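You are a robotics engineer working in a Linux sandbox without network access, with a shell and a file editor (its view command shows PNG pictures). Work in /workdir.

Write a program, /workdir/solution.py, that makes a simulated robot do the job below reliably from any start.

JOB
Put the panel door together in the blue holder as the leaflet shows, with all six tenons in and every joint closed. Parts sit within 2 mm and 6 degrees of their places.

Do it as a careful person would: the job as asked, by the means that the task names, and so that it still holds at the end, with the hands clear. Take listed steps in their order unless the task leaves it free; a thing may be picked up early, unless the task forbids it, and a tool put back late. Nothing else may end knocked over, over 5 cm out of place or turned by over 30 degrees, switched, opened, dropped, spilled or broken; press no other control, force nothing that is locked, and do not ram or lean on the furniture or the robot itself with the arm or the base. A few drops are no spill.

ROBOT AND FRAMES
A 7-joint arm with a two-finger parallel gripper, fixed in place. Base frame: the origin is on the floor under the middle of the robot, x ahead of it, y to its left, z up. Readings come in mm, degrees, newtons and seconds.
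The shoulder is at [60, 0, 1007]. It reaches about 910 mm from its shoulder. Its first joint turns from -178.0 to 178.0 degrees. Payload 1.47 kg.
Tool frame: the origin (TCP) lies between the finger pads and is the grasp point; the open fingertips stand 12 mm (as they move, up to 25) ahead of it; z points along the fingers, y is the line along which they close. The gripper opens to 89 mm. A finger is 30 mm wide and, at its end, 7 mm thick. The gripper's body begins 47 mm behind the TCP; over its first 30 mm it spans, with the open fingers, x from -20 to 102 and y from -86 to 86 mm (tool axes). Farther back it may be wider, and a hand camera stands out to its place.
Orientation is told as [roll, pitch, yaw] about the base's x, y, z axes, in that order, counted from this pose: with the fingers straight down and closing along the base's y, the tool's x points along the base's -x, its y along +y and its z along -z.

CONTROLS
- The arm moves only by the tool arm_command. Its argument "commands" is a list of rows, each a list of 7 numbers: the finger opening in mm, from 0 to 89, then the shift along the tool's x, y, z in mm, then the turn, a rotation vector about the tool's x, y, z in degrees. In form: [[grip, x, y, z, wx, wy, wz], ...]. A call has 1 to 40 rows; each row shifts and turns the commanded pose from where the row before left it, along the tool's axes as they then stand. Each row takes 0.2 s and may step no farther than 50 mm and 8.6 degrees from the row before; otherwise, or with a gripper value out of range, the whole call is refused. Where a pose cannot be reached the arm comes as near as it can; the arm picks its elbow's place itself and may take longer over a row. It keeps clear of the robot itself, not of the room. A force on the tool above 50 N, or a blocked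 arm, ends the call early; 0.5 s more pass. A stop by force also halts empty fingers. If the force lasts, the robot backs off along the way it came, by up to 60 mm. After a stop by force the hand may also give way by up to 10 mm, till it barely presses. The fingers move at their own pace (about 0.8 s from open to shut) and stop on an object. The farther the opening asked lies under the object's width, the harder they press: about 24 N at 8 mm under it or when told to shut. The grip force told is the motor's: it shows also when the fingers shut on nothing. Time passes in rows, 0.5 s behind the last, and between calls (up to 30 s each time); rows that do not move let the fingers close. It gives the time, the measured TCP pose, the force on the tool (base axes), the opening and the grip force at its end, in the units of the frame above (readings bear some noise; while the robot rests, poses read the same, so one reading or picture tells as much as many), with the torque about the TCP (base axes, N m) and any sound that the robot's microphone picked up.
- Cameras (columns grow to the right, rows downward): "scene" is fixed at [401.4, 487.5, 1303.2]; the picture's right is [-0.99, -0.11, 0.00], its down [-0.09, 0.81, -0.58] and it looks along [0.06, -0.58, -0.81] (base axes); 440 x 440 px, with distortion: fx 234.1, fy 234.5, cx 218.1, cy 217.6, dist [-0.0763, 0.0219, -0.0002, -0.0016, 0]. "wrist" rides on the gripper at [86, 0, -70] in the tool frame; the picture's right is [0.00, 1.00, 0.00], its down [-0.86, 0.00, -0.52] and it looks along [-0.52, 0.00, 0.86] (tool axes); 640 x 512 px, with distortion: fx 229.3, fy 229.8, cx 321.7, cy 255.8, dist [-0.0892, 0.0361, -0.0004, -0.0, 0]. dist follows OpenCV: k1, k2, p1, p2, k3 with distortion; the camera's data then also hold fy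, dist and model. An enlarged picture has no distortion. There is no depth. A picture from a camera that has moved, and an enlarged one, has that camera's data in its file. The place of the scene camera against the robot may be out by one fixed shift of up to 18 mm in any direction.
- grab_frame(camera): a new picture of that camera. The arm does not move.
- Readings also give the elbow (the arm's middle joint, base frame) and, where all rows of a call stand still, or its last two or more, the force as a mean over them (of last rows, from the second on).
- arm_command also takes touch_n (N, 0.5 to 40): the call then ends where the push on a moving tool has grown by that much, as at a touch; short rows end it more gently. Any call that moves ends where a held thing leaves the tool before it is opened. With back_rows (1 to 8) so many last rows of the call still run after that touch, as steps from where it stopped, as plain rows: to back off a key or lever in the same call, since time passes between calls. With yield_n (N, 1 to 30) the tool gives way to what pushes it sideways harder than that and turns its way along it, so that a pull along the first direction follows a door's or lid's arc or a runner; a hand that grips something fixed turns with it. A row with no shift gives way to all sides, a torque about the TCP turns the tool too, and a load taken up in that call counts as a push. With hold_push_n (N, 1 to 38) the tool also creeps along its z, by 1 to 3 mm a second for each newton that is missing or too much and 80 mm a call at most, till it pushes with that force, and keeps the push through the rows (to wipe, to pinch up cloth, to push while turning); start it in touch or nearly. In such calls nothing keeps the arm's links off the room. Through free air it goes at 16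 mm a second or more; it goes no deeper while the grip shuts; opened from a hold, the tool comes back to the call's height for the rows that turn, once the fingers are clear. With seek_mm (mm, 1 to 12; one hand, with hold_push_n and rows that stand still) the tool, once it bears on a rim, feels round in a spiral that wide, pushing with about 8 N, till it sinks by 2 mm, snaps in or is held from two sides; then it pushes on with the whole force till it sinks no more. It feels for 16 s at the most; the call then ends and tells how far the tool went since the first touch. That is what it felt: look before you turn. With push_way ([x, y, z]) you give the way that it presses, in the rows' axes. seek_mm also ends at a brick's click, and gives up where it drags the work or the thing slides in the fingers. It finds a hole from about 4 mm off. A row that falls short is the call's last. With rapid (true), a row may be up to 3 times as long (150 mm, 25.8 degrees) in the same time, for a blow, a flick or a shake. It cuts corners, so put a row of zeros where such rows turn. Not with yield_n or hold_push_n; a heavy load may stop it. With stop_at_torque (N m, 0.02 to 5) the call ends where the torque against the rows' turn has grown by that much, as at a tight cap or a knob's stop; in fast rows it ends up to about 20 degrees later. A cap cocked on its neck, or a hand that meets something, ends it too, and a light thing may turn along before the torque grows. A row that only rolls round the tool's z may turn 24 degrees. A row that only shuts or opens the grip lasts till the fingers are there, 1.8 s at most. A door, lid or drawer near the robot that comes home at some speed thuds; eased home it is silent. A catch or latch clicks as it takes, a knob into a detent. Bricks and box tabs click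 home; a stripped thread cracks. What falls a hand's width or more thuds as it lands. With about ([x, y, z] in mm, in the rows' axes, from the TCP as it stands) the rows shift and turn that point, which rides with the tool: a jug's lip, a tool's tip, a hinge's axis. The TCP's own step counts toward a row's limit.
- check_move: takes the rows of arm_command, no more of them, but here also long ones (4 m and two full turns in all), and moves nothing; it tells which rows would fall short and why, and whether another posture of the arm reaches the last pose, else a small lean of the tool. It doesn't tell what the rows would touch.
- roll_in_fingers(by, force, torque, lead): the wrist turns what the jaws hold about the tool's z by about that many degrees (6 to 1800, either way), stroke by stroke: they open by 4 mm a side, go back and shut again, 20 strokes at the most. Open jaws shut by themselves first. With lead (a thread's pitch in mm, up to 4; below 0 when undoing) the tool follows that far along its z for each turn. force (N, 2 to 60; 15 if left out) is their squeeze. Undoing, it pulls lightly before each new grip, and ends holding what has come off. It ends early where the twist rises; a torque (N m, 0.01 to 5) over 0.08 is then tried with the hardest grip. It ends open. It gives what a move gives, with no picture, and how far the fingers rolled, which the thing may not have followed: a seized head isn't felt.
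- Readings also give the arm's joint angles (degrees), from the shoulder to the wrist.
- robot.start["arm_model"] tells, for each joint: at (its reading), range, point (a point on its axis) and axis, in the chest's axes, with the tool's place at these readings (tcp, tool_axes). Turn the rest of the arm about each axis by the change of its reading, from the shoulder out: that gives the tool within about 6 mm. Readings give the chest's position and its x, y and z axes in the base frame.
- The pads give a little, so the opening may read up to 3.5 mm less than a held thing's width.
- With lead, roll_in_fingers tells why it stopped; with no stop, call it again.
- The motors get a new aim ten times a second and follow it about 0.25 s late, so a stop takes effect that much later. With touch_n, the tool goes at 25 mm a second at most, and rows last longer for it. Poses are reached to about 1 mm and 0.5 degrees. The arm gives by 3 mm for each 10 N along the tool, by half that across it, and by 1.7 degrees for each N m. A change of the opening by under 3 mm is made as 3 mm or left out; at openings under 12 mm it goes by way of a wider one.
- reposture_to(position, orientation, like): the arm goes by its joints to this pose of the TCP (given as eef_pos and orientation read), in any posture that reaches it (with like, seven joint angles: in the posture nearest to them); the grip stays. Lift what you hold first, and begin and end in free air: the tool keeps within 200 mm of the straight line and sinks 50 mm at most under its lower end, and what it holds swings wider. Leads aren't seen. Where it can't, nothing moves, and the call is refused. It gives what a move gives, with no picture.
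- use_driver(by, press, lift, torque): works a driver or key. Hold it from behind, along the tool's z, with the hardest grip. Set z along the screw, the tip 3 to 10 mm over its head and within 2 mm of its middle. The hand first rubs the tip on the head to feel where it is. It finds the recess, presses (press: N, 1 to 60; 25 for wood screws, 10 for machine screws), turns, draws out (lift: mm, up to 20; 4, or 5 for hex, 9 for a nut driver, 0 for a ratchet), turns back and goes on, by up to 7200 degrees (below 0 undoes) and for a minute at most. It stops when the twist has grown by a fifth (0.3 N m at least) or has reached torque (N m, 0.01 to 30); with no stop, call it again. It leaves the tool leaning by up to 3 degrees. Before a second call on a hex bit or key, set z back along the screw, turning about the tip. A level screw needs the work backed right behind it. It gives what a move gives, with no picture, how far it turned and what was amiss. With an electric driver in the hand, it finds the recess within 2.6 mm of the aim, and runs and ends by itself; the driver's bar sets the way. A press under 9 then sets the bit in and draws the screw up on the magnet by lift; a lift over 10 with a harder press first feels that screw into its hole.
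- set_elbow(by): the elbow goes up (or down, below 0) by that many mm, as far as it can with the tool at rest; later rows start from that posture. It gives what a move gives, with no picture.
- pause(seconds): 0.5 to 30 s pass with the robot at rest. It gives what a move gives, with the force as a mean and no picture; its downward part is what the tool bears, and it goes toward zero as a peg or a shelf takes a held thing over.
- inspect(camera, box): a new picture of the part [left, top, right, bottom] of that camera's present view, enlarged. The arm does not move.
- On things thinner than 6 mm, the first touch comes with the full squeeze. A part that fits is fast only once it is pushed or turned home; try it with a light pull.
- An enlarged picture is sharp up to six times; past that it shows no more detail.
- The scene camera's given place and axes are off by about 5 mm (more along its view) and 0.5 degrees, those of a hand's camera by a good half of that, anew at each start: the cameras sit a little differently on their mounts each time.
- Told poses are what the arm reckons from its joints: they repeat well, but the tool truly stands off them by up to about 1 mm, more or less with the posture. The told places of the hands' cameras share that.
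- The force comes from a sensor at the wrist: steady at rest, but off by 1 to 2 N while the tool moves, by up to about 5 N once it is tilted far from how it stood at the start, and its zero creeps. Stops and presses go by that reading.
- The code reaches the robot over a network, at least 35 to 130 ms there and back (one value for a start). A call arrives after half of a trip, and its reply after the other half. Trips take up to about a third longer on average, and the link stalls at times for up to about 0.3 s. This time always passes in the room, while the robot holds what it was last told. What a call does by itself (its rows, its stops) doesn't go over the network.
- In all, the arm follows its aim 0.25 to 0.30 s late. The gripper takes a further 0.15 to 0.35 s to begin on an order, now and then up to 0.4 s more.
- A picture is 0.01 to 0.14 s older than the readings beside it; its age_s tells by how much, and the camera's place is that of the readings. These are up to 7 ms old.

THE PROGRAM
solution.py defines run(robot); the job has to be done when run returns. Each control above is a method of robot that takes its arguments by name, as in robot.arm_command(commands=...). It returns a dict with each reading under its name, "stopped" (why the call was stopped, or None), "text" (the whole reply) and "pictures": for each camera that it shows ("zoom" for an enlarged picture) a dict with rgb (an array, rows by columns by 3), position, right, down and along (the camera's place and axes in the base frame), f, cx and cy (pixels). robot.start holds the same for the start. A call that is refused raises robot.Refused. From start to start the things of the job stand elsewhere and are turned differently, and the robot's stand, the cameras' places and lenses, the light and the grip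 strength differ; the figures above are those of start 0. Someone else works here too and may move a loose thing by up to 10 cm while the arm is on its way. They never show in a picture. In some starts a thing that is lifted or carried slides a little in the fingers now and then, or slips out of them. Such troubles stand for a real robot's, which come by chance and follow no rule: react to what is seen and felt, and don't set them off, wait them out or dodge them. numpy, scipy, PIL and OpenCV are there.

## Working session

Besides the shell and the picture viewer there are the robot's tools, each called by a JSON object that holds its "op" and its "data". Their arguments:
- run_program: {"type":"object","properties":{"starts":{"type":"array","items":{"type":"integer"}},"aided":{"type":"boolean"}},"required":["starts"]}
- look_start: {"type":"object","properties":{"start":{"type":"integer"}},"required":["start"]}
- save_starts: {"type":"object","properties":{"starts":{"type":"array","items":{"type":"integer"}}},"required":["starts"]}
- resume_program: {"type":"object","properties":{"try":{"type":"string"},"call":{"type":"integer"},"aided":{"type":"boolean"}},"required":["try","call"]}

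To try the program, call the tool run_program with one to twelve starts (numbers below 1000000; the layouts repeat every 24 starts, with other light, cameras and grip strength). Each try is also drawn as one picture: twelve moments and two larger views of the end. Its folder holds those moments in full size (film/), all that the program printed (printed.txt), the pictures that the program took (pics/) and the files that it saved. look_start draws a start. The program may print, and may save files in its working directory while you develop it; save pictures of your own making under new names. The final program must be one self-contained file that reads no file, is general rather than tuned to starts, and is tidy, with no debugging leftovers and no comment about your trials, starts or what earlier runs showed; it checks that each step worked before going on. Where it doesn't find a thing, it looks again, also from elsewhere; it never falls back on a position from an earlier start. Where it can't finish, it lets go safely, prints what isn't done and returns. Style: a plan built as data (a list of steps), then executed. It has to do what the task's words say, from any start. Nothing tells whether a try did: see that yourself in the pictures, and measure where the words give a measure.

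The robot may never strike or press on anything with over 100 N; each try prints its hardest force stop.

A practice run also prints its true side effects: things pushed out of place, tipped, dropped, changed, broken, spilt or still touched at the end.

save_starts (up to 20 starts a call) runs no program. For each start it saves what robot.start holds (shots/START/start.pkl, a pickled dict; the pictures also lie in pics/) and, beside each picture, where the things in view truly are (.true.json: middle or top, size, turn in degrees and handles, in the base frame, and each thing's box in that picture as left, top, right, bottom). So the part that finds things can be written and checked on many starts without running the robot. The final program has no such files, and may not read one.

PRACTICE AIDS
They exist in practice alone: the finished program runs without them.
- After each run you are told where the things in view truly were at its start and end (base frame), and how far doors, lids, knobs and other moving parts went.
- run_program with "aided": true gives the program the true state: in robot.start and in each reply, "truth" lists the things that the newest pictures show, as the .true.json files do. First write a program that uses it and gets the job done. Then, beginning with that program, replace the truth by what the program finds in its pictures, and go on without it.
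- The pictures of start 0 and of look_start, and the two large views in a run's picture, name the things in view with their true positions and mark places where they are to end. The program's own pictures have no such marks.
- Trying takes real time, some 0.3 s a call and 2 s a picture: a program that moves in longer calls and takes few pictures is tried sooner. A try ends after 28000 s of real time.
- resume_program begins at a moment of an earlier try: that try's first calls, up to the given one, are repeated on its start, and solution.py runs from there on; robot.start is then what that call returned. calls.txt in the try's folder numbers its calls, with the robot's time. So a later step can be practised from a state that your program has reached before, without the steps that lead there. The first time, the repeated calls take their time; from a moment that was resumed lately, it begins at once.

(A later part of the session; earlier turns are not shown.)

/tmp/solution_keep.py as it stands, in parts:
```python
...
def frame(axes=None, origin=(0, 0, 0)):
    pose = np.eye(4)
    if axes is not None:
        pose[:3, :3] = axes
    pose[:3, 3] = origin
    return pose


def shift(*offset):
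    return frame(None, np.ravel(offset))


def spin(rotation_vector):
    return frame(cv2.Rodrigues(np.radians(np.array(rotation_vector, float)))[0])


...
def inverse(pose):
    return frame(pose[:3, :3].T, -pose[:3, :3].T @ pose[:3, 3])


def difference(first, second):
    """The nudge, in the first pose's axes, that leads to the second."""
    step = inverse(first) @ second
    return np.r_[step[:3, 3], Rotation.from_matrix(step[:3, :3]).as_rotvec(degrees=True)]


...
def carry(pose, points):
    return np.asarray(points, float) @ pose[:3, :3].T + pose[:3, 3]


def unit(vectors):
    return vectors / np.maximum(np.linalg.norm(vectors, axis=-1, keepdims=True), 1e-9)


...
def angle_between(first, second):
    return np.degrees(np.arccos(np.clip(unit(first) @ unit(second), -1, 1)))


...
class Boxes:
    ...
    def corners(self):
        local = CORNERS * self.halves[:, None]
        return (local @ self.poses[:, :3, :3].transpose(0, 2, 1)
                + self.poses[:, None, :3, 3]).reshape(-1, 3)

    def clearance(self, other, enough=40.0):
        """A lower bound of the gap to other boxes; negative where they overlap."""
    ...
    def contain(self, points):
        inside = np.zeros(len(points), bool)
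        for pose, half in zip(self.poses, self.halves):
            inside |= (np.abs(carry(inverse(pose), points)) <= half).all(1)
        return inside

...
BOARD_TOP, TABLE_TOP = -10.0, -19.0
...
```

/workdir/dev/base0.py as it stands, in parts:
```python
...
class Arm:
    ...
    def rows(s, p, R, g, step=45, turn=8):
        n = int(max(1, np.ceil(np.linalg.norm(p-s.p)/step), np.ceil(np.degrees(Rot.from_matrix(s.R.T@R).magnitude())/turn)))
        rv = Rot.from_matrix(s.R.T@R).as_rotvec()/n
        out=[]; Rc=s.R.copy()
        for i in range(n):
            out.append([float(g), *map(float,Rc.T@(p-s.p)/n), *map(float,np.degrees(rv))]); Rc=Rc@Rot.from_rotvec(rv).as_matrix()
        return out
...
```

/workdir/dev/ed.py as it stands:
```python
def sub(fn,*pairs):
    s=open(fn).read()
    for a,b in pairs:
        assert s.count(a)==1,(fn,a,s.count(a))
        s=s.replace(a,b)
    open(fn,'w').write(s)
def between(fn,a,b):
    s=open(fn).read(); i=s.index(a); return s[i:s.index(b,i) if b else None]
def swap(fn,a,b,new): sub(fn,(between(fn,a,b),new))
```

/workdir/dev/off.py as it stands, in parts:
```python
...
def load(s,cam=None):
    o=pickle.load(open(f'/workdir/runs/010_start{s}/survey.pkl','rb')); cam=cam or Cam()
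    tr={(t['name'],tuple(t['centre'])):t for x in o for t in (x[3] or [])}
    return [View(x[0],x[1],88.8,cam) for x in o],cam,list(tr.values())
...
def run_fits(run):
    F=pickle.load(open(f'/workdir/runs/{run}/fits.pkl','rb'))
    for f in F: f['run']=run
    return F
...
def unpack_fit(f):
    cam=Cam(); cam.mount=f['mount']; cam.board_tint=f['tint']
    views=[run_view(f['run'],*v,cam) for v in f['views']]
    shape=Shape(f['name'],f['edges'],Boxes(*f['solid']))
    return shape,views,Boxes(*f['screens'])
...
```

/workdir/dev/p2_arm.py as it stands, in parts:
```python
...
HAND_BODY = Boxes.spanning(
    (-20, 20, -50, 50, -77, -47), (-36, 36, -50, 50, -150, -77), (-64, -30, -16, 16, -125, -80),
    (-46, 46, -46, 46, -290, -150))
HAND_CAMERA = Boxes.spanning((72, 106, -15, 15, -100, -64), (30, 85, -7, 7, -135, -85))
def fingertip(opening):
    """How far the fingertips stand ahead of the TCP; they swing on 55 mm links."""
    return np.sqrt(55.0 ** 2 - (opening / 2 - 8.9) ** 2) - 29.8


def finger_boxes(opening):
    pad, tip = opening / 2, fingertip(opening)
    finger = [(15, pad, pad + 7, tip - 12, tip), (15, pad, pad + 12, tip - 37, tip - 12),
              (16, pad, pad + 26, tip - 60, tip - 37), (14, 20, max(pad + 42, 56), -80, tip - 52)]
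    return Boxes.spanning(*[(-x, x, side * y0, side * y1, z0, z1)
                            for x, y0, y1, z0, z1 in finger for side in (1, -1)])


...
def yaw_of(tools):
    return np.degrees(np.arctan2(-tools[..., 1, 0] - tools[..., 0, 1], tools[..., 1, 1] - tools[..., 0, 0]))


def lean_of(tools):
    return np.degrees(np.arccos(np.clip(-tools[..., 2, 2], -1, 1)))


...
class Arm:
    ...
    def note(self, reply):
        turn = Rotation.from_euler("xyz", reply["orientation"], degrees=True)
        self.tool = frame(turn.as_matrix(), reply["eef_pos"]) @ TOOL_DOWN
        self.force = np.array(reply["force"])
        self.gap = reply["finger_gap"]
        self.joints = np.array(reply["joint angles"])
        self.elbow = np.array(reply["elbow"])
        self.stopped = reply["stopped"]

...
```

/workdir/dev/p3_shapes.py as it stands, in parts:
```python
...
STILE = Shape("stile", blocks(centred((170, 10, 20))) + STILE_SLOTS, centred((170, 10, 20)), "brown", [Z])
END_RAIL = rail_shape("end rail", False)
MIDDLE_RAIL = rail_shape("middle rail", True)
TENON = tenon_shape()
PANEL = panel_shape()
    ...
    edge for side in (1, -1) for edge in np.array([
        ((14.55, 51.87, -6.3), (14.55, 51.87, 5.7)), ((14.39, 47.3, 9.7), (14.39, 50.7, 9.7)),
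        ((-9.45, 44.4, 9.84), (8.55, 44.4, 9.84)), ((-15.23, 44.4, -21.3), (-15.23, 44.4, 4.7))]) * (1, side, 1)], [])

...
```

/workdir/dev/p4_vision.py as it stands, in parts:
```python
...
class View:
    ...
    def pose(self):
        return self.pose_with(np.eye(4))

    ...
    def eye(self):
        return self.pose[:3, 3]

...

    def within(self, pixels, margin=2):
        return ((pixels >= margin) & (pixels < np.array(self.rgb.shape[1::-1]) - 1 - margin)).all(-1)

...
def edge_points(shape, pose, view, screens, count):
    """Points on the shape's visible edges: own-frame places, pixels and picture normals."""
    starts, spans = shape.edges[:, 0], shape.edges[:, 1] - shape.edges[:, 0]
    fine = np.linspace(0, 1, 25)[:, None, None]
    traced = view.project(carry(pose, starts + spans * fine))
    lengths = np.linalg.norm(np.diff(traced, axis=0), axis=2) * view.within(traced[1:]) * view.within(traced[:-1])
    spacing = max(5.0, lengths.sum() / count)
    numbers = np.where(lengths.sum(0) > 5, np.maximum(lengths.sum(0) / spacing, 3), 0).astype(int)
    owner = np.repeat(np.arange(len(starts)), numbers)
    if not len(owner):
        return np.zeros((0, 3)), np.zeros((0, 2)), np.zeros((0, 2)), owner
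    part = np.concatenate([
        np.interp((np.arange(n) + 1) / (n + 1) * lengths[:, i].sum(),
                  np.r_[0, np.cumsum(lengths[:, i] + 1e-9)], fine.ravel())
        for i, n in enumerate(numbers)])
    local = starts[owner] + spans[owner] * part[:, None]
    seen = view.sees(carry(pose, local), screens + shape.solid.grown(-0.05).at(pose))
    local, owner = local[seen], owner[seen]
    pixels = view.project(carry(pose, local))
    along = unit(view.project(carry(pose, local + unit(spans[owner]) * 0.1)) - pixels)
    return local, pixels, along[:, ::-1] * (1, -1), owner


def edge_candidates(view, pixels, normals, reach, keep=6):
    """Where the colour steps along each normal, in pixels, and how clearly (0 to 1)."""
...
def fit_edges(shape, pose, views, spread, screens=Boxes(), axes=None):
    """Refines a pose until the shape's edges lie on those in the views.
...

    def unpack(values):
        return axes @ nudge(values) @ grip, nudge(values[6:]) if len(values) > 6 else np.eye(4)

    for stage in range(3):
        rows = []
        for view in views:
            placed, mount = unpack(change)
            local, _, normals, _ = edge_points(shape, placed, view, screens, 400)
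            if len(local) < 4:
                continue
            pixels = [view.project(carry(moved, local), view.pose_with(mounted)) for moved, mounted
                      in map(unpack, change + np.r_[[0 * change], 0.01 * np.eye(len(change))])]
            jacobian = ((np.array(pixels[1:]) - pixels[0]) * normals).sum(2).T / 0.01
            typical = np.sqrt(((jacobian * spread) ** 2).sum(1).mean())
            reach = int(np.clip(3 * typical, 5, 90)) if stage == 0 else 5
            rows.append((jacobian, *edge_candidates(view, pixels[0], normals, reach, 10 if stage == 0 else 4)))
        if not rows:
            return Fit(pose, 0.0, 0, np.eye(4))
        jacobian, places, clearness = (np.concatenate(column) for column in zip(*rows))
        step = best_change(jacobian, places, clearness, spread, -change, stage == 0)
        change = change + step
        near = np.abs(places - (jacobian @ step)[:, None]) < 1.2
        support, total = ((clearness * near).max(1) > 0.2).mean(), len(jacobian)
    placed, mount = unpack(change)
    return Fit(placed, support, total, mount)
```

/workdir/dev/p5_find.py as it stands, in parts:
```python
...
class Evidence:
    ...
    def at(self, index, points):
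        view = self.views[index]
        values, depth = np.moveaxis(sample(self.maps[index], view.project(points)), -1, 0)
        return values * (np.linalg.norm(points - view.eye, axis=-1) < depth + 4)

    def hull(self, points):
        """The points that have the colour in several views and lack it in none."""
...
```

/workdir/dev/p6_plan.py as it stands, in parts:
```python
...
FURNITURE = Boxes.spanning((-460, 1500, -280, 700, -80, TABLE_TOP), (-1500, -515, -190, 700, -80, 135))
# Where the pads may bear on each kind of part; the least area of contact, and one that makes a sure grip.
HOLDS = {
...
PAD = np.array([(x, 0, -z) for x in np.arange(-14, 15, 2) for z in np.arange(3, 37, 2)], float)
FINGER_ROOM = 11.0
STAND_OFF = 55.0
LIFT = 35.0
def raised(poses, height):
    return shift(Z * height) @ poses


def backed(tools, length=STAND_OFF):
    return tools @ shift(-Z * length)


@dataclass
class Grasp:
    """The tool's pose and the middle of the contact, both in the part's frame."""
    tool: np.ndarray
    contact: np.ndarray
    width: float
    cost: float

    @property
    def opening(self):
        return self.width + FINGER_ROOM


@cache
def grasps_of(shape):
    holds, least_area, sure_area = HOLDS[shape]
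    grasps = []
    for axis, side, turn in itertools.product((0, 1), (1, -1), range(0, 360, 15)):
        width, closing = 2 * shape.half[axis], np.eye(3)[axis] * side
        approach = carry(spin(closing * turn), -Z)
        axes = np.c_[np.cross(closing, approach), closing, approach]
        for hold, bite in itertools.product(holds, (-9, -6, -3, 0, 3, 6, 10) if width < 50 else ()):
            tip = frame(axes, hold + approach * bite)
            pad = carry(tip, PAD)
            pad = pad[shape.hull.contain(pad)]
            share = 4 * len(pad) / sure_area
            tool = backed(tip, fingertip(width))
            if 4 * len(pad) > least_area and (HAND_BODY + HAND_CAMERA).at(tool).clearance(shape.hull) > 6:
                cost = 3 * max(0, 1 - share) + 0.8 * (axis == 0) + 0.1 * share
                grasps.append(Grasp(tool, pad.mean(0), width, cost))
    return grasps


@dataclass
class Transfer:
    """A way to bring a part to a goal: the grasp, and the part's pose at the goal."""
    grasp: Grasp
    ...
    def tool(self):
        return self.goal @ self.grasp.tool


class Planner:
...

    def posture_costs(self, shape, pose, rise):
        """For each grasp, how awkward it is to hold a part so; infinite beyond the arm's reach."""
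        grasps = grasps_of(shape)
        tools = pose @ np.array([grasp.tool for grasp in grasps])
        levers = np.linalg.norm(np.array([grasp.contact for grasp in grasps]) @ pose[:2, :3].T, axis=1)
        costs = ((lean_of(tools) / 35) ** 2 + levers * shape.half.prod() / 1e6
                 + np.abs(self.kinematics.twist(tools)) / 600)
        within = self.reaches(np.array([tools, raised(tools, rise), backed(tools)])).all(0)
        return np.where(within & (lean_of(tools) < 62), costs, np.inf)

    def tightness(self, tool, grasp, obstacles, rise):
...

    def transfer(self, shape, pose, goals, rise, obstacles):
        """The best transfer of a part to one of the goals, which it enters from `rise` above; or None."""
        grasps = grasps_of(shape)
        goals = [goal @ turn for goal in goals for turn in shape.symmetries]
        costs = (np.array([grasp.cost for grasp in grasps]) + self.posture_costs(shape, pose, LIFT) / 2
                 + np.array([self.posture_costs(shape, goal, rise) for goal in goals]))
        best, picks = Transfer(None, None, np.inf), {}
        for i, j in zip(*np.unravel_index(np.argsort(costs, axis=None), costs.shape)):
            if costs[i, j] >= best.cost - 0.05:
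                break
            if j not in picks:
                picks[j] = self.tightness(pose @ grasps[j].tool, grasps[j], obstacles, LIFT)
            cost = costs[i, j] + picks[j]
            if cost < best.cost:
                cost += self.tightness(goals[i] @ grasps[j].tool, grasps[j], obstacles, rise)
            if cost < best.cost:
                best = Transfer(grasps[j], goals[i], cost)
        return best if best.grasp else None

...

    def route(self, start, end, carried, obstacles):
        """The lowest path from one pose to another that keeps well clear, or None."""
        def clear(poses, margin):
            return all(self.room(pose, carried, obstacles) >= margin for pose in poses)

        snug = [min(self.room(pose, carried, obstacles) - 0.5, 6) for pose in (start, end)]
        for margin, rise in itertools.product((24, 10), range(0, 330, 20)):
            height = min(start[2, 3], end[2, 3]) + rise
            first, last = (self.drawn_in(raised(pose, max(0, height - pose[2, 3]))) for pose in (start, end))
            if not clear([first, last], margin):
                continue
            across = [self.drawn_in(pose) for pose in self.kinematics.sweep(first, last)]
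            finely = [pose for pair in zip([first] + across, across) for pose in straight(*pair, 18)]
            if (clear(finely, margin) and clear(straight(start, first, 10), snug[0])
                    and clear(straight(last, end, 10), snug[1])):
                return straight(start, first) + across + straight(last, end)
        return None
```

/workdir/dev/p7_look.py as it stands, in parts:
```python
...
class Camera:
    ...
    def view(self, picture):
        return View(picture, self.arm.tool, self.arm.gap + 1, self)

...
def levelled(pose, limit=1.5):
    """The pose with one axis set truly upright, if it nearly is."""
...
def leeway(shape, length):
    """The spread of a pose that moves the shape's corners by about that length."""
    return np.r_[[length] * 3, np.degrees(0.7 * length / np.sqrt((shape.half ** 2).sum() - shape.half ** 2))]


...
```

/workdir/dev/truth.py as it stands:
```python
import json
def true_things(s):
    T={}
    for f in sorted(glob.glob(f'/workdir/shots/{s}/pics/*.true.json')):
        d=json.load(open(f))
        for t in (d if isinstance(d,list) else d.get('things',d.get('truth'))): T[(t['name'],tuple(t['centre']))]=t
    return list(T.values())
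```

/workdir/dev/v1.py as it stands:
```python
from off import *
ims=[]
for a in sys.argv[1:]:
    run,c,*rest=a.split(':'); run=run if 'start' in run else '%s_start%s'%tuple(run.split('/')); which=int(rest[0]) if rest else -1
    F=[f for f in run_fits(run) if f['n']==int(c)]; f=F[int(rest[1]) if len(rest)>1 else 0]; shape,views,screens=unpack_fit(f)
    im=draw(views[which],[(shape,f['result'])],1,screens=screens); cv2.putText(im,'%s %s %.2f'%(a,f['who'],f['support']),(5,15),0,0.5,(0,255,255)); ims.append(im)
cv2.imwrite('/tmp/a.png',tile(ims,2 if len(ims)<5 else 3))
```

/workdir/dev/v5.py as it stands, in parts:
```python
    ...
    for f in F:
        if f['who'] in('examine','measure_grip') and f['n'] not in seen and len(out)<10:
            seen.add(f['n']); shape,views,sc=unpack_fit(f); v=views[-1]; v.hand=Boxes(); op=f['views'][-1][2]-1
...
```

View /tmp/a.png

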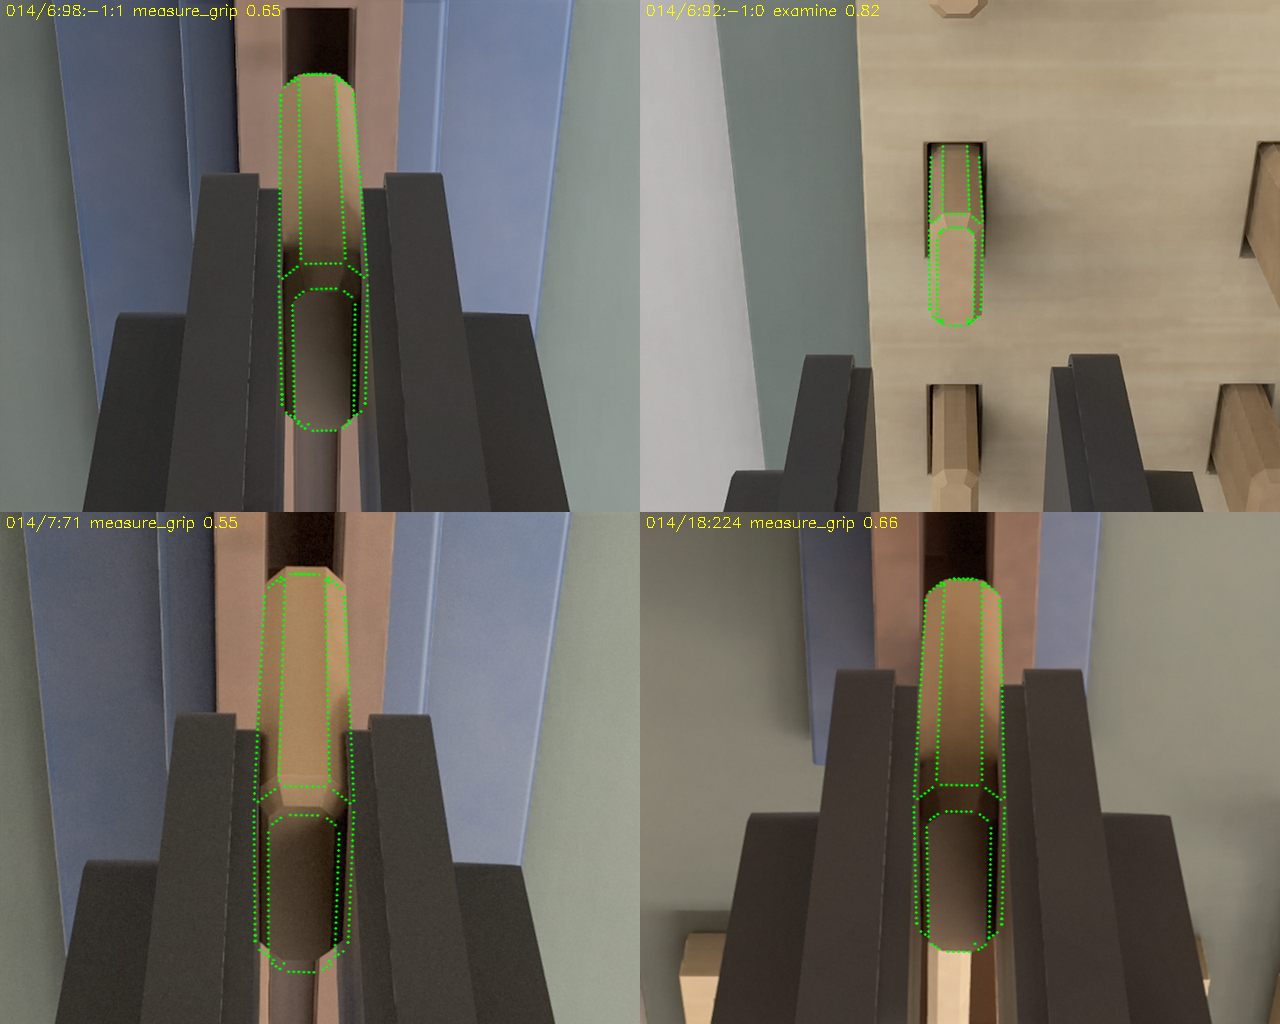

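```bash
cd /workdir/dev; cp -r ../dev /workdir/dev_bak_014; python - <<'E'
from ed import *
sub('p4_vision.py',
("""    spacing = max(5.0, lengths.sum() / count)
    numbers = np.where(lengths.sum(0) > 5, np.maximum(lengths.sum(0) / spacing, 3), 0).astype(int)
""","""    # Short edges get more than their share of points, since they tell where the long ones end.
    shares = np.sqrt(lengths.sum(0)) * (lengths.sum(0) > 5)
    numbers = np.ceil(np.minimum(count * shares / max(shares.sum(), 1), lengths.sum(0) / 2.5)).astype(int)
"""),
("""    def within(self, pixels, margin=2):""","""    def grain(self, points):
        \"\"\"How many pixels an edge at these points may be off, as the drawings are not exact.\"\"\"
        return np.maximum(1, 0.22 * self.focal[0] / np.linalg.norm(points - self.eye, axis=-1))

    def within(self, pixels, margin=2):"""),
("""            typical = np.sqrt(((jacobian * spread) ** 2).sum(1).mean())
            reach = int(np.clip(3 * typical, 5, 90)) if stage == 0 else 5
            rows.append((jacobian, *edge_candidates(view, pixels[0], normals, reach, 10 if stage == 0 else 4)))
""","""            grain = view.grain(carry(placed, local))[:, None]
            leaps = 3 * np.percentile(np.linalg.norm(jacobian * spread, axis=1), 90) if stage == 0 else 0
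            reach = int(min(max(leaps, 5 * grain.mean()), 90))
            places, clearness = edge_candidates(view, pixels[0], normals, reach, 10 if stage == 0 else 4)
            rows.append((jacobian / grain, places / grain, clearness))
"""),
("edge_points(shape, placed, view, screens, 400)","edge_points(shape, placed, view, screens, 600)"),
)
E
cat > e1.py <<'E'
"""re-run examine fits with resting constraints; compare with the logged truth"""
from off import *
import re,json
def truth_of(run,f):
    s=int(run.split('start')[1])
    L=[]
    for j in glob.glob(f'/workdir/shots/{s}/pics/*.true.json'): L+=json.load(open(j))['things']
    c=min((np.array(t['centre']) for t in L if f['name'] in t['name']),key=lambda c:np.linalg.norm(c-f['result'][:3,3]))
    return c if np.linalg.norm(c-f['result'][:3,3])<20 else None
for run in sys.argv[2:]:
    F=run_fits(run); H=[f for f in F if f['who']=='calibrate'][-1]['result']
    ex=[f for f in F if f['who']=='examine' and len(f['views'])>1 and sys.argv[1] in f['name']]
    for f in ex:
        c=truth_of(run,f)
        if c is None: continue
        shape,views,screens=unpack_fit(f)
        sp=np.array(f['spread'],float); 
        if f['name']=='stile': sp[0]=5
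        r=fit_edges(shape,f['pose'],views,sp,screens)
        p=levelled(f['pose'],1.5 if f['name']=='panel' else 4); low=shape.hull.at(p).corners()[:,2].min()-H[2,3]
        p=raised(p,(BOARD_TOP if low>-14.5 else TABLE_TOP)-low)
        s2=sp.copy(); s2[2]=0.15; s2[3:5]=0.05
        if f['name']=='panel': s2[3]=1
        r2=fit_edges(shape,p,views,s2,screens); last=fit_edges(shape,r2.pose,views[-1:],leeway(shape,0.3),screens)
        T=views[-1].tool[:3,:3]
        print(run[9:],f['n'],f['name'][:3],'old',((f['result'][:3,3]-c)@T).round(1),'%.2f'%f['support'],'free',((r.pose[:3,3]-c)@T).round(1),'%.2f'%r.support,'rest',((r2.pose[:3,3]-c)@T).round(1),'%.2f %.2f'%(r2.support,last.support))
E
time python e1.py tenon 014_start{2,6,7,8}; python e1.py stile 014_start{3,6,20,21,13,5}
```

```text
2 62 ten old [-0.4  1.8 -1. ] 0.89 free [-0.8  1.8 -0.8] 0.97 rest [-1.8  1.8  0.4] 0.98 0.99
2 80 ten old [-1.   1.6 -0.5] 0.57 free [-1.2  1.6 -0.3] 0.81 rest [-1.7  1.6  0.5] 0.76 0.96
2 99 ten old [-1.   1.7 -0.9] 0.86 free [-1.2  1.7 -0.6] 0.96 rest [-1.9  1.7  0.4] 0.96 0.96
2 117 ten old [-0.7  1.8 -1.2] 0.85 free [-0.8  1.8 -1.1] 0.96 rest [-1.8  1.8  0.4] 0.96 1.00
6 74 ten old [-1.9  0.6 -1.8] 0.84 free [-1.9  0.5 -1.8] 0.90 rest [-3.2  0.6 -0.1] 0.91 0.99
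6 92 ten old [-1.7  0.4 -1.8] 0.82 free [-1.9  0.4 -1.6] 0.92 rest [-2.9  0.4 -0.1] 0.93 0.99
6 115 ten old [-1.5  0.5 -1.7] 0.89 free [-1.7  0.4 -1.8] 0.98 rest [-3.   0.5 -0.1] 0.97 0.96
6 251 ten old [-1.8  0.8 -1.4] 0.82 free [-2.   0.8 -1.5] 0.86 rest [-3.   0.8 -0.1] 0.90 0.96
6 271 ten old [-2.   0.4 -1.4] 0.85 free [-2.3  0.4 -1. ] 0.94 rest [-3.   0.4 -0.1] 0.96 0.99
6 297 ten old [-1.7  0.3 -1.8] 0.55 free [-1.9  0.  -1.5] 0.66 rest [-2.9  0.3 -0.1] 0.64 0.98
7 65 ten old [-1.5 -0.  -1. ] 0.85 free [-1.5 -0.1 -1. ] 0.96 rest [-2.2 -0.1  0. ] 0.97 0.98
7 86 ten old [-1.3  0.1 -1.3] 0.85 free [-1.4  0.1 -1.2] 0.93 rest [-2.2  0.2 -0. ] 0.94 0.99
7 104 ten old [-1.5  0.1 -1. ] 0.87 free [-1.7  0.1 -0.7] 0.94 rest [-2.2  0.1  0. ] 0.95 0.96
7 243 ten old [-1.3 -0.  -1.5] 0.83 free [-1.2 -0.1 -1.5] 0.94 rest [-2.3 -0.  -0. ] 0.92 1.00
7 261 ten old [-1.9 -0.2 -0.3] 0.59 free [-1.7 -0.  -0.4] 0.82 rest [-2.1 -0.   0. ] 0.80 0.98
7 280 ten old [-1.6 -0.2 -0.5] 0.50 free [-1.3  0.  -0.8] 0.70 rest [-1.9  0.1  0. ] 0.67 0.90
8 64 ten old [-1.1  0.5 -0.8] 0.87 free [-1.2  0.5 -0.7] 0.99 rest [-2.   0.5  0.2] 1.00 1.00
8 83 ten old [-1.   0.6 -0.8] 0.88 free [-1.3  0.6 -0.5] 0.97 rest [-2.   0.6  0.2] 0.98 0.99
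8 129 ten old [-0.6  0.4 -1. ] 0.91 free [-0.8  0.4 -1. ] 0.98 rest [-1.8  0.4  0.2] 0.98 1.00
8 250 ten old [-1.2  0.7 -0.1] 0.77 free [-1.6  0.7 -0. ] 0.95 rest [-1.8  0.7 -0.2] 0.96 0.96
8 268 ten old [ 0.8 -0.1  0.3] 0.43 free [-1.8  0.3 -0. ] 0.74 rest [-1.9  0.3  0.3] 0.73 0.97
8 287 ten old [-1.   0.6 -0.4] 0.78 free [-2.   0.5  0.2] 0.86 rest [-2.   0.5  0.3] 0.86 0.99
3 47 sti old [-1.4 -0.1 -0.8] 0.96 free [-1.4 -0.1 -0.8] 0.95 rest [-2.  -0.1  0.2] 0.91 0.91
3 336 sti old [-12.7  -1.9   0. ] 0.84 free [-2.  -0.9  0.3] 0.91 rest [-2.  -0.   0.3] 0.98 1.00
6 39 sti old [-2.1 -0.1 -1.1] 0.97 free [-2.2 -0.1 -1. ] 0.94 rest [-2.8 -0.1 -0.1] 0.89 0.91
20 41 sti old [-1.8  1.2 -0.3] 0.97 free [-1.7  1.3 -0.6] 0.95 rest [-2.   1.3  0.1] 0.94 0.99
20 308 sti old [-8.3  0.5  0.8] 0.90 free [-1.   1.1  1. ] 1.00 rest [-0.7  0.9  0.3] 0.98 1.00
21 39 sti old [-0.7 -0.3 -0.3] 0.98 free [-0.7 -0.3 -0.4] 0.96 rest [-1.2 -0.3  0.5] 0.94 0.93
13 39 sti old [-1.5  0.3 -1.1] 0.95 free [-1.4  0.4 -1.3] 0.93 rest [-1.9  0.3 -0.5] 0.91 0.90
5 39 sti old [-1.2 -0.2 -0.7] 0.96 free [-1.2 -0.2 -0.8] 0.94 rest [-1.6 -0.2 -0.1] 0.91 0.90
5 315 sti old [-1.5 -0.   0.1] 0.99 free [-1.7 -0.1  0.3] 1.00 rest [-1.5 -0.1  0.1] 0.99 1.00
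real	0m11.281s
user	0m17.648s
sys	0m0.403s
```

```bash
cd /workdir/dev; cat > e2.py <<'E'
from off import *
import json
A=[]
for run in sys.argv[1:]:
    s=int(run.split('start')[1]); L=[]
    for j in glob.glob(f'/workdir/shots/{s%24}/pics/*.true.json'): L+=json.load(open(j))['things']
    for f in run_fits(run):
        if f['who']!='examine' or len(f['views'])<2: continue
        c=min((np.array(t['centre'],float) for t in L if f['name'] in t['name']),key=lambda c:np.linalg.norm(c-f['result'][:3,3]))
        if np.linalg.norm(c-f['result'][:3,3])>5: continue
        if 'rail' in f['name'] and c[2]>800: c[2]=np.floor(c[2])+0.5
        shape,views,screens=unpack_fit(f)
        r=fit_edges(shape,f['pose'],views,f['spread'],screens)
        if r.support>0.8: A.append((s,f['name'],views[-1].tool,r.pose[:3,3]-c))
pickle.dump(A,open('/tmp/e2.pkl','wb'))
for name in ('tenon','stile','rail','panel',''):
    B=[a for a in A if name in a[1]]
    M=np.concatenate([np.c_[a[2][:3,:3],np.eye(3)[:,:2]] for a in B]); y=np.concatenate([a[3] for a in B])
    x=np.linalg.solve(M.T@M+np.diag([0,0,0,1,1]),M.T@y); print(name,len(B),'tool',x[:3],'base',x[3:],'rms',(y-M@x).reshape(-1,3).std(0), 'yaws',np.histogram([yaw_of(a[2])%360 for a in B],np.arange(-45,406,90))[0])
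E
python e2.py 014_start{0,1,2,3,5,6,7,8,13,18,20,21}
```

```text
tenon 58 tool [-1.08  0.25 -0.87] base [-0.    0.06] rms [0.65 0.52 0.48] yaws [ 0  0  0 58  0]
stile 14 tool [-1.16  0.05 -0.48] base [-0.19 -0.21] rms [0.53 0.45 0.56] yaws [0 5 0 9 0]
rail 30 tool [-1.12  0.   -0.36] base [ 0.14 -0.35] rms [0.68 0.67 0.63] yaws [ 0  2 18 10  0]
panel 18 tool [-1.22 -0.47 -0.68] base [-0.12 -0.46] rms [0.72 0.72 0.41] yaws [ 0 18  0  0  0]
 120 tool [-0.99  0.04 -0.67] base [ 0.16 -0.17] rms [0.68 0.61 0.56] yaws [ 0 25 18 77  0]
```

```bash
cd /workdir/dev; cat > e3.py <<'E'
from off import *
for run in sys.argv[2:]:
    F=run_fits(run); H=[f for f in F if f['who']=='calibrate'][-1]['result']; ex=None
    for f in F:
        if f['who']=='examine' and len(f['views'])>1: ex=f
        if f['who']!='measure_grip' or ex is None: continue
        e,ex=ex,None
        if not any(k in f['name'] for k in sys.argv[1].split(',')): continue
        shape,views,screens=unpack_fit(e)
        sp=np.array(e['spread'],float)
        if f['name']=='stile': sp[0]=5
        p=levelled(e['pose'],1.5 if f['name']=='panel' else 4); low=shape.hull.at(p).corners()[:,2].min()-H[2,3]
        p=raised(p,(BOARD_TOP if low>-14.5 else TABLE_TOP)-low+0.7)
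        sp[2]=0.3; sp[3:5]=0.05
        if f['name']=='panel': sp[3]=1
        new=fit_edges(shape,p,views,sp,screens).pose
        prior=f['pose']@inverse(levelled(e['result'],1.0))@new
        shape,views,screens=unpack_fit(f); a=f['axes'].copy()
        y=a[:3,1]; x=unit(np.cross(y,-Z)); a[:3,:3]=np.c_[x,y,np.cross(x,y)]
        # square the part to the pads
        k=np.argmax(np.abs(y@prior[:3,:3])); n=prior[:3,k]*np.sign(y@prior[:3,k]); R=spin(unit(np.cross(n,y))*angle_between(n,y))
        prior=shift(a[:3,3])@R@shift(-a[:3,3])@prior; prior=shift(-y*((prior[:3,3]-a[:3,3])@y))@prior
        out=''
        for s in ((0.2,0.5,2.5,0.4,0.1,0.3),(3,0.5,3,0.4,3,0.3)):
            r=fit_edges(shape,prior,views,s,screens,a); out+=' %s %.2f'%(str(difference(a,r.pose@inverse(prior)@a).round(1)).replace('  ',' '),r.support)
        print(run[9:],f['n'],f['name'][:3],'L%.0f'%lean_of(views[0].tool),out)
E
python e3.py tenon 014_start{2,6,7,8,0}; python e3.py panel,rail,stile 014_start{0,5,6,13,20}
```

```text
2 68 ten L0  [-0.2 0.4 -0.8 1.5 0.  0. ] 0.91 [-1.  0.4 -0.  1.4 0.6 -0. ] 0.87
2 105 ten L0  [ 0.  0.6 -0.3 0.2 0.  0. ] 0.71 [ 0.9 0.6 1.3 0.1 -4.3 0. ] 0.67
2 123 ten L0  [-0.2 0.5 -1.  0.6 0. -0.1] 0.79 [-1.5 0.1 0.3 1.3 1. -0. ] 0.86
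6 80 ten L0  [ 0.1 0.5 -0.1 0.5 0.1 0.1] 0.90 [-0.4 0.5 0.3 0.5 0.8 0.2] 0.89
6 98 ten L0  [-0.1 -0.2 0.4 0.5 0. -0. ] 0.86 [-0.5 -0.2 0.9 0.5 0.4 -0. ] 0.87
6 121 ten L0  [ 0.1 1. -0.5 1.4 0.1 -0.1] 0.87 [-0.2 1. -0.3 1.4 0.5 -0.1] 0.88
6 257 ten L0  [-0.  1. -1.1 1.6 0. -0.2] 0.85 [-0.7 1. -0.5 1.6 0.7 -0.3] 0.87
6 277 ten L0  [ 0.1 0.9 1.4 0.4 0.1 -0. ] 0.92 [-0.4 0.9 1.9 0.4 0.9 -0. ] 0.91
7 71 ten L0  [ 0.4 -0.3 1.5 -1.  0.1 0.1] 0.89 [ 0.6 -0.3 1.2 -1.  0.7 0.1] 0.91
7 92 ten L0  [ 0. -0.1 -0.3 -0.1 0.  0.1] 0.92 [-0.3 -0.1 0. -0.2 0.4 0.2] 0.93
7 110 ten L0  [-0.1 -0.1 -0.6 -0.8 0.  0.3] 0.88 [-0.6 -0.1 -0. -0.9 0.6 0.3] 0.93
7 249 ten L0  [ 0.  0.1 0. -1.1 0.  0.2] 0.92 [-0.4 0.1 0.4 -1.1 0.5 0.2] 0.93
8 70 ten L0  [ 0.4 0.2 0.5 -1.1 0.1 0.2] 0.92 [ 0.7 0.2 0. -1.1 0.4 0.2] 0.91
8 89 ten L0  [ 0. -0.9 -0.3 -0.7 0. -0.1] 0.90 [-0.2 -0.9 -0.1 -0.7 0.3 -0.1] 0.91
8 135 ten L0  [-0.1 -0.9 -0.7 -1.  0. -0.1] 0.90 [-0.6 -0.9 -0.2 -1.  0.5 -0.1] 0.91
8 256 ten L15  [-0.1 -0.5 -0.5 -0.3 0. -0.1] 0.88 [-0.5 -0.5 0. -0.3 0.3 -0.2] 0.88
8 293 ten L0  [ 0. -0.7 -0. -1.5 0.  0.1] 0.88 [-0.3 -0.7 0.3 -1.5 0.4 0.1] 0.88
0 66 ten L0  [ 0.1 -0.4 0.2 -0.6 0.1 0.1] 0.94 [-0. -0.4 0.3 -0.6 0.5 0.1] 0.94
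0 84 ten L0  [-0.1 -0.3 0.1 -0.3 0.  0.1] 0.92 [-0.6 -0.3 0.6 -0.2 0.6 0.1] 0.92
0 104 ten L0  [ 0.1 0.7 0. -0.4 0.1 0. ] 0.85 [ 0.1 0.7 0.1 -0.5 0.4 0. ] 0.84
0 332 ten L0  [ 0.2 -0.2 -0.4 -0.2 0.1 -0.1] 0.86 [-0.1 -0.2 -0.3 -0.2 0.8 -0.1] 0.90
0 351 ten L15  [-0. -0. -0.2 -1.  0.  0.1] 0.88 [-0.5 -0.  0.4 -1.  0.5 0.2] 0.86
0 369 ten L0  [ 0.3 0.6 0.2 -0.5 0.1 -0.1] 0.85 [ 0.2 0.5 0.1 -0.6 0.6 0. ] 0.85
0 45 sti L0  [-0.2 -0.4 -0.7 -0.2 0. -0.1] 0.95 [-0.7 -0.4 -0.3 -0.2 0.2 -0.1] 0.98
0 122 end L45  [-0.5 1. -0. -0. -0.1 0.2] 1.00 [-0.5 1.  0.1 0. -0.2 0. ] 1.00
0 203 end L45  [-0.6 -0. -1.1 -0.1 0.1 -0.1] 0.97 [-1.1 -0. -1. -0.1 0.5 -0. ] 1.00
0 220 mid L15  [-0.4 0.4 0.  0.2 -0.  0.1] 0.90 [-0.6 0.4 0.2 0.2 -0.  0.1] 0.90
0 239 end L15  [-0.3 0.5 0.7 -0.  0. -0.1] 0.86 [-0.5 0.5 0.9 0.  0.1 -0.1] 0.87
0 257 end L0  [ 0. -0.2 0.2 0.2 -0.  0. ] 0.87 [ 0.1 -0.2 0.1 0.3 0.  0. ] 0.87
0 277 pan L45  [ 0.1 -0.7 3.2 -0.  0. -0.1] 0.87 [ 0.5 -0.7 4.4 -0. -0.6 -0.1] 0.88
0 299 pan L30  [ 0. -0.2 1.3 -0.1 0. -0.1] 0.87 [ 0.3 -0.2 0.8 -0.1 -1.6 -0.1] 0.87
5 45 sti L0  [ 0. -0.3 -0. -0.2 -0. -0. ] 0.93 [ 0.1 -0.3 -0.1 -0.2 -0.3 -0. ] 0.94
5 121 mid L60  [ 0.3 0.6 0.1 -0.4 0.  0.1] 0.79 [-2.2 -0. -0.9 0.1 -2.4 -0. ] 1.00
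5 138 end L15  [ 0. -0.4 4.2 0.2 -0.1 0.1] 0.85 [ 0.5 -0.4 3.7 0.2 -0.4 0.1] 0.85
5 156 end L0  [-0.2 0.4 5.5 0.1 0.  0.1] 0.83 [ 0.9 0.6 5.1 0.2 -0.8 -0.4] 0.80
5 198 mid L0  [ 0.2 -0.3 0.2 -0.  0.  0.1] 0.80 [ 0.7 -0.2 -0.1 -0.1 -0.1 -0. ] 0.84
5 218 pan L0  [ 0.2 -0.2 0.  0.1 0. -0. ] 0.91 [ 0.2 -0.2 -0.1 0.1 0.1 -0. ] 0.92
5 241 pan L0  [ 0.4 -0.2 -0.2 0.1 0. -0.1] 0.95 [ 0.5 -0.2 -0.4 0.1 0.1 -0.1] 0.95
6 45 sti L0  [ 0.2 0.8 -0.4 0.1 0. -0.1] 0.95 [ 0.7 0.8 -0.8 0.1 0.1 -0.1] 0.96
6 139 mid L30  [-0.  0.  0.6 -0.1 0.2 0.1] 0.92 [-0.  0.  0.7 -0.1 0.3 0.1] 0.91
6 156 end L45  [-0.3 -0.2 -1.8 -0.5 -0.  0.1] 0.98 [-1.2 -0.3 -2. -0.5 0.7 0. ] 1.00
6 173 end L0  [-0.3 0.9 1.7 0.  0. -0.3] 0.87 [-0.6 0.9 2.4 0.1 0.7 -0.1] 0.91
6 192 end L0  [-0.2 0.9 3.5 0.2 -0.  0. ] 0.87 [ 0.1 0.9 3.4 0.2 -0.7 0. ] 0.93
6 213 pan L0  [ 0.1 -0.7 -0.9 0.1 0. -0. ] 0.92 [ 0.3 -0.7 -1.2 0.1 0.3 -0. ] 0.94
6 237 pan L0  [-0.  0.9 -0.7 0.1 0.1 -0. ] 0.94 [-0.1 0.9 0.6 0.2 1. -0.1] 0.96
13 45 sti L0  [ 0.1 -0.6 -0. -0.1 -0. -0.1] 0.91 [ 0.8 -0.6 -0.5 -0.1 -0.5 -0.1] 0.93
13 137 mid L0  [ 0.1 -0.2 -0.5 0.2 -0.1 -0. ] 0.88 [ 0.4 -0.2 -0.6 0.2 -0.1 -0. ] 0.90
13 156 end L0  [ 0.2 0.5 -0.3 0.5 -0.  0.1] 0.88 [ 0.6 0.5 -0.6 0.5 -0.2 0.1] 0.88
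13 175 end L0  [ 0.4 -0.4 0.2 0.4 0.2 0.1] 0.87 [ 1.2 -0.4 -0.3 0.4 -0.1 0. ] 0.95
13 195 pan L0  [-0.1 -0.2 -0.9 0.2 -0. -0.1] 0.94 [-0.2 -0.2 -0.8 0.2 -0.1 -0.1] 0.94
13 256 end L45  [-0.5 -0. -0.9 0.2 -0.1 -0. ] 0.89 [-2.1 -0. -1.3 0.2 1.  0. ] 0.93
20 47 sti L0  [0.2 1.1 0.6 0.1 0. 0. ] 0.91 [ 1.1 1.2 -0.1 0. -0.1 0. ] 0.93
20 150 mid L30  [ 0.1 1. -1.8 -0.1 0.1 -0. ] 0.84 [-0.4 1. -1.8 -0.1 0.4 -0. ] 0.86
20 168 end L0  [0.6 1.1 0.9 0.3 0. 0.2] 0.81 [1.6 1.2 0.2 0.3 0.2 0.2] 0.95
20 186 end L0  [-0.1 1.2 0.1 0.1 0. -0. ] 0.90 [-0.3 1.2 0.2 0.1 0. -0. ] 0.90
20 209 pan L0  [ 0.2 0.9 -0.2 0.1 -0.  0. ] 0.95 [0.2 0.8 1.6 0.1 1.1 0.1] 0.94
20 233 pan L0  [ 0.4 0.8 2.8 0.1 -0.  0.1] 0.92 [ 1.3 0.9 1.7 -0.  1.3 0.1] 0.95
20 314 sti L0  [ 0.  1.1 -0.4 0.1 0. -0. ] 1.00 [ 0.  1.1 -0.3 0.1 0.2 -0. ] 1.00
```

```bash
cd /workdir/dev; python v1.py 014/20:233 014/0:277 014/13:195 014/20:168; python -c "
import cv2; i=cv2.imread('/tmp/a.png'); cv2.imwrite('/tmp/a.png',i)"
```

```text
(no output)
```

View /tmp/a.png

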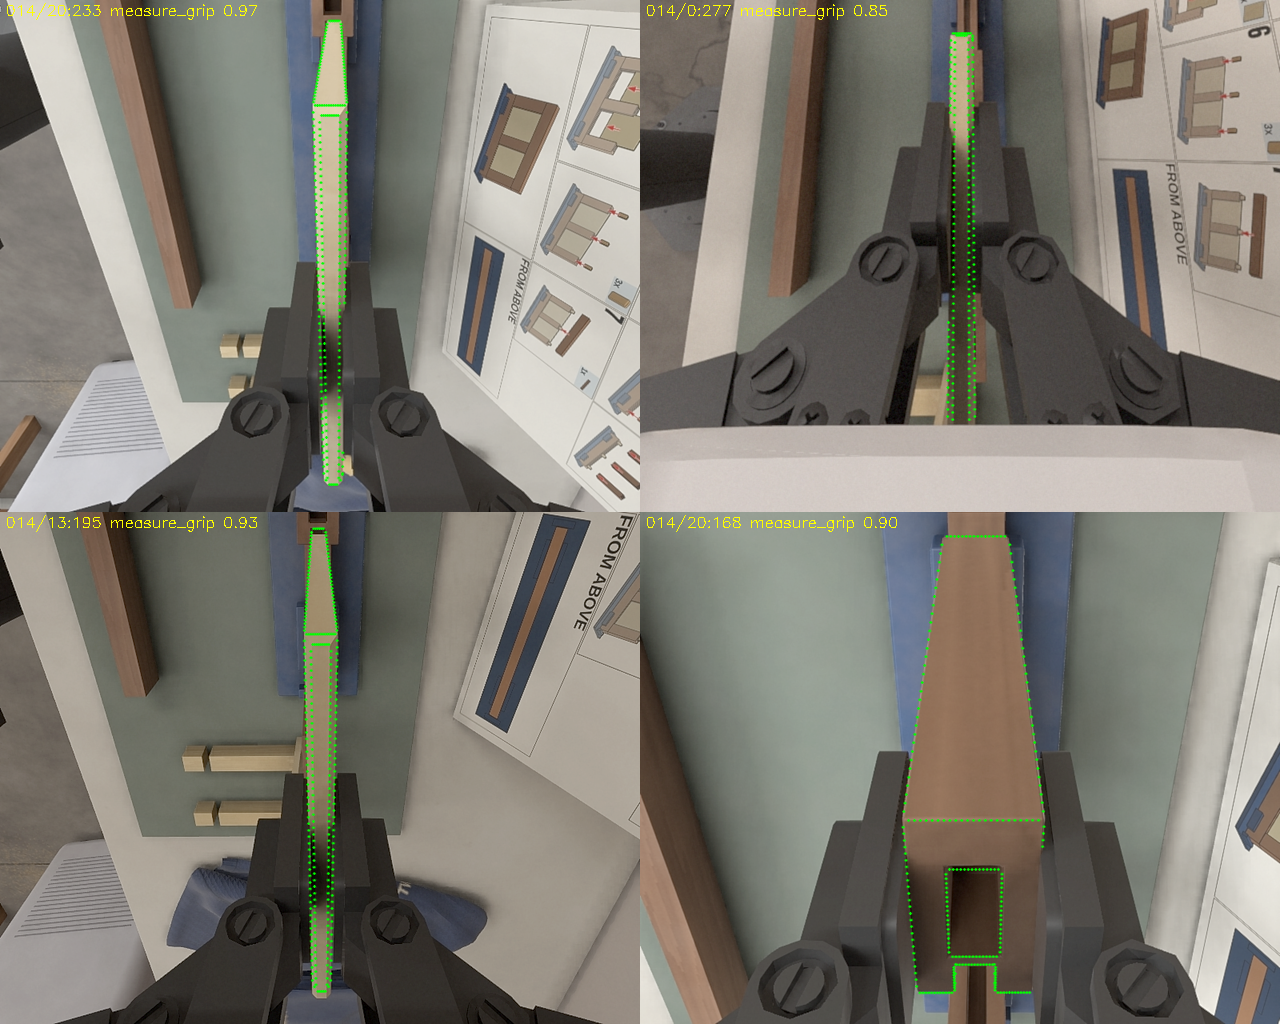

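```bash
cd /workdir/dev; cat t8.py | head -60; python - <<'E'
from ed import *
sub('p2_arm.py',
("(14, 20, max(pad + 42, 56), -80, tip - 52)]","(14, 20, max(pad + 42, 68), -100, tip - 52)]"),
("""        self.force = np.array(reply["force"])
""","""        self.force, self.torque = np.array(reply["force"]), np.array(reply["ft_torque"])
"""))
sub('p3_shapes.py',
("""        ((14.55, 51.87, -6.3), (14.55, 51.87, 5.7)), ((14.39, 47.3, 9.7), (14.39, 50.7, 9.7)),
        ((-9.45, 44.4, 9.84), (8.55, 44.4, 9.84)), ((-15.23, 44.4, -21.3), (-15.23, 44.4, 4.7))]) * (1, side, 1)], [])""",
"""        ((15.65, 51.87, -6), (15.65, 51.87, 6)), ((15.49, 47.3, 10.35), (15.49, 50.7, 10.35)),
        ((-8, 44.4, 10.49), (10, 44.4, 10.49)), ((-14.13, 44.4, -21), (-14.13, 44.4, 5))]) * (1, side, 1)], [])"""))

swap('p6_plan.py',"# Where the pads may bear","FINGER_ROOM =","""# Where the fingertips may come on each kind of part; the least area for a firm grip, and one that makes it sure.
HOLDS = {
    STILE: ([X * x for x in (0, 25, -25, 50, -50)], 250, 550),
    END_RAIL: ([Z * z for z in (46, -46, 34, -34, 20, -20)], 200, 700),
    MIDDLE_RAIL: ([Z * z for z in (46, -46, 34, -34, 20, -20)], 200, 700),
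    PANEL: ([np.array([x, 0, z]) for x in (0, 30, -30) for z in (52, -52, 62, -62)], 250, 650),
    TENON: ([np.array([x, 0, z]) for x in (0, 4, -4) for z in (9, -9, 5, -5)], 140, 340),
}
# A tenon that lies flat can only be pinched with the fingertips' corners, at these places.
PINCHES = {TENON: [np.array([0, y, z]) for y in (3, -3) for z in (10, -10)]}
PAD = np.array([(x, 0, -z) for x in np.arange(-14, 15, 2) for z in np.arange(3, 37, 2)], float)
""")
swap('p6_plan.py',"@dataclass\nclass Grasp","@dataclass\nclass Transfer",'''@dataclass
class Grasp:
    """The tool's pose and the middle of the contact, both in the part's frame."""
    tool: np.ndarray
    contact: np.ndarray
    width: float
    firm: bool
    cost: float

    @property
    def opening(self):
        return self.width + FINGER_ROOM


@cache
def grasps_of(shape):
    holds, firm_area, sure_area = HOLDS[shape]
    thin, middling, long = np.argsort(shape.half)
    grasps = []
    for axis, side, turn in itertools.product((thin, middling), (1, -1), range(0, 360, 15)):
        width, closing = 2 * shape.half[axis], np.eye(3)[axis] * side
        approach = carry(spin(closing * turn), np.eye(3)[long])
        axes = np.c_[np.cross(closing, approach), closing, approach]
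        tips = [(hold + approach * bite, firm_area) for hold in holds for bite in (-9, -6, -3, 0, 3, 6, 10)]
        tips += [(pinch + axes[:, 0] * corner, 10) for pinch in PINCHES.get(shape, ()) for corner in (15, -15)]
        for tip, least_area in tips if width < 50 else ():
            pad = carry(frame(axes, tip), PAD)
            pad = pad[shape.hull.contain(pad)]
            area, tool = 4 * len(pad), backed(frame(axes, tip), fingertip(width))
            if area > least_area and (HAND_BODY + HAND_CAMERA).at(tool).clearance(shape.hull) > 6:
                cost = 3 * max(0, 1 - area / sure_area) + 0.1 * area / sure_area + 0.8 * (axis == middling)
                grasps.append(Grasp(tool, pad.mean(0), width, area > firm_area, cost))
    return grasps


''')
sub('p6_plan.py',
("""    def transfer(self, shape, pose, goals, rise, obstacles):""","""    def transfer(self, shape, pose, goals, rise, obstacles, firm=True):"""),
("""        costs = (np.array([grasp.cost for grasp in grasps]) + self.posture_costs(shape, pose, LIFT) / 2
""","""        costs = (np.array([grasp.cost if grasp.firm or not firm else np.inf for grasp in grasps])
                 + self.posture_costs(shape, pose, LIFT) / 2
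"""),
("""        return np.where(within & (lean_of(tools) < 62), costs, np.inf)
""","""        tips = tools[:, 2, 3] + tools[:, 2, 2] * 24 - np.abs(tools[:, 2, 0]) * 15
        return np.where(within & (lean_of(tools) < 62) & (tips > floor), costs, np.inf)
"""),
("""    def posture_costs(self, shape, pose, rise):
        \"\"\"For each grasp, how awkward it is to hold a part so; infinite beyond the arm's reach.\"\"\"
        grasps = grasps_of(shape)
""","""    def posture_costs(self, shape, pose, rise):
        \"\"\"For each grasp, how awkward it is to hold a part so; infinite beyond the arm's reach or under the part.\"\"\"
        grasps, floor = grasps_of(shape), shape.hull.at(pose).corners()[:, 2].min()
"""),
("""    def route(self, start, end, carried, obstacles):
        \"\"\"The lowest path from one pose to another that keeps well clear, or None.\"\"\"
""","""    def route(self, start, end, carried, obstacles, least_height):
        \"\"\"The lowest path from one pose to another that keeps well clear, or None.\"\"\"
"""),
("""            height = min(start[2, 3], end[2, 3]) + rise
""","""            height = max(min(start[2, 3], end[2, 3]), least_height) + rise
"""),
)
E
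```

```text
exec(open('/workdir/dev/off.py').read()); exec(open('truth.py').read())
M=pickle.load(open('mounts2.pkl','rb'))
class R:
    class Refused(Exception): pass
def tpose(t,s):
    c=t['centre']; n=t['name']
    if 'stile' in n: return STILE,shift(c)@spin(Z*t['yaw'])@spin(X*t['tilt'])
    if 'tenon' in n: return TENON,shift(c)@spin(Z*t['yaw'])
    if 'panel' in n: return PANEL,shift(c)@spin(Z*t['yaw'])@spin(X*2.4)
    sh=END_RAIL if 'end' in n else MIDDLE_RAIL
    if t['tilt']<5: return sh,shift(c[0],c[1],t['foot_top_z'][0]+62.5)@spin(Z*t['yaw'])
    if c[2]==750: return sh,shift(c)@spin(Z*t['yaw'])@spin(X*90)
    return sh,shift(c)@spin(Z*t['yaw'])@spin(Y*t['tilt'])
def desc(j,part,tr):
    k=j.arm.kinematics; a=part.pose@tr.grasp.tool; b=tr.tool
    qa,qb=k.elbow_up(a),k.elbow_up(b)
    bad=''.join('!IK' for q,p in ((qa,a),(qb,b)) if distance(k.forward(q)[0],p)[0]>1)
    return '%s%s w%d l%d/%d t%d/%d c%.1f%s'%(part.shape.name[:3],tr.grasp.contact.round().astype(int)[::2],tr.grasp.width,lean_of(a)+.5,lean_of(b)+.5,k.twist(a),k.twist(b),tr.cost,bad)
for s in [int(a) for a in sys.argv[1:]] or range(24):
    r=R(); r.start=pickle.load(open(f'/workdir/shots/{s}/start.pkl','rb')); j=Joiner(r); W=j.place; T=true_things(s); t0=time.time()
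    up=[t for t in T if 'stile' in t['name'] and t['tilt']>90][0]['centre']
    W.holder=shift(up[0]+170,up[1],759)@spin(Z*-90)
    W.leaflet=M[s][2] if s in M else W.holder@shift(-40,150,-19)
    W.parts=[Part(*tpose(t,s)) for t in T if any(k in t['name'] for k in ('stile','tenon','panel','rail'))]
    log=[]; j.arm.aim=W.stations()[0]; j.arm.gap=j.arm.opening=30
    def go(p,load):
        W.load=load; path=W.route_to(p)
        if path is None: log.append('NOROUTE')
        j.arm.aim=p
    def move(part,tr,rise,seat):
        d=desc(j,part,tr)
        if tr.cost>1.2 or '!' in d or not seat: log.append(('' if seat else 'PARK ')+d)
        j.arm.gap=j.arm.opening=tr.grasp.opening
        t=part.pose@tr.grasp.tool; go(backed(t),Boxes()); W.parts.remove(part); j.arm.aim=raised(t,LIFT); j.arm.gap=tr.grasp.width; j.arm.opening=0
        go(raised(tr.tool,rise),part.shape.hull.at(inverse(tr.grasp.tool))); j.arm.aim=backed(tr.tool); W.parts.append(Part(part.shape,tr.goal,seat))
    j.fit_part=lambda part,tr,seat:move(part,tr,seat.depth+HOVER,seat)
    j.park=lambda part,tr:move(part,tr,HOVER,None)
    try:
        for it in range(20):
            seats=next(filter(None,map(j.open_seats,PLAN)),None)
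            if not seats: break
            j.advance(seats)
        else: log.append('LOOP')
    except Setback as e: log.append('FAIL '+str(e))
    print(s,'%.0fs'%(time.time()-t0),' | '.join(log),flush=True)
```

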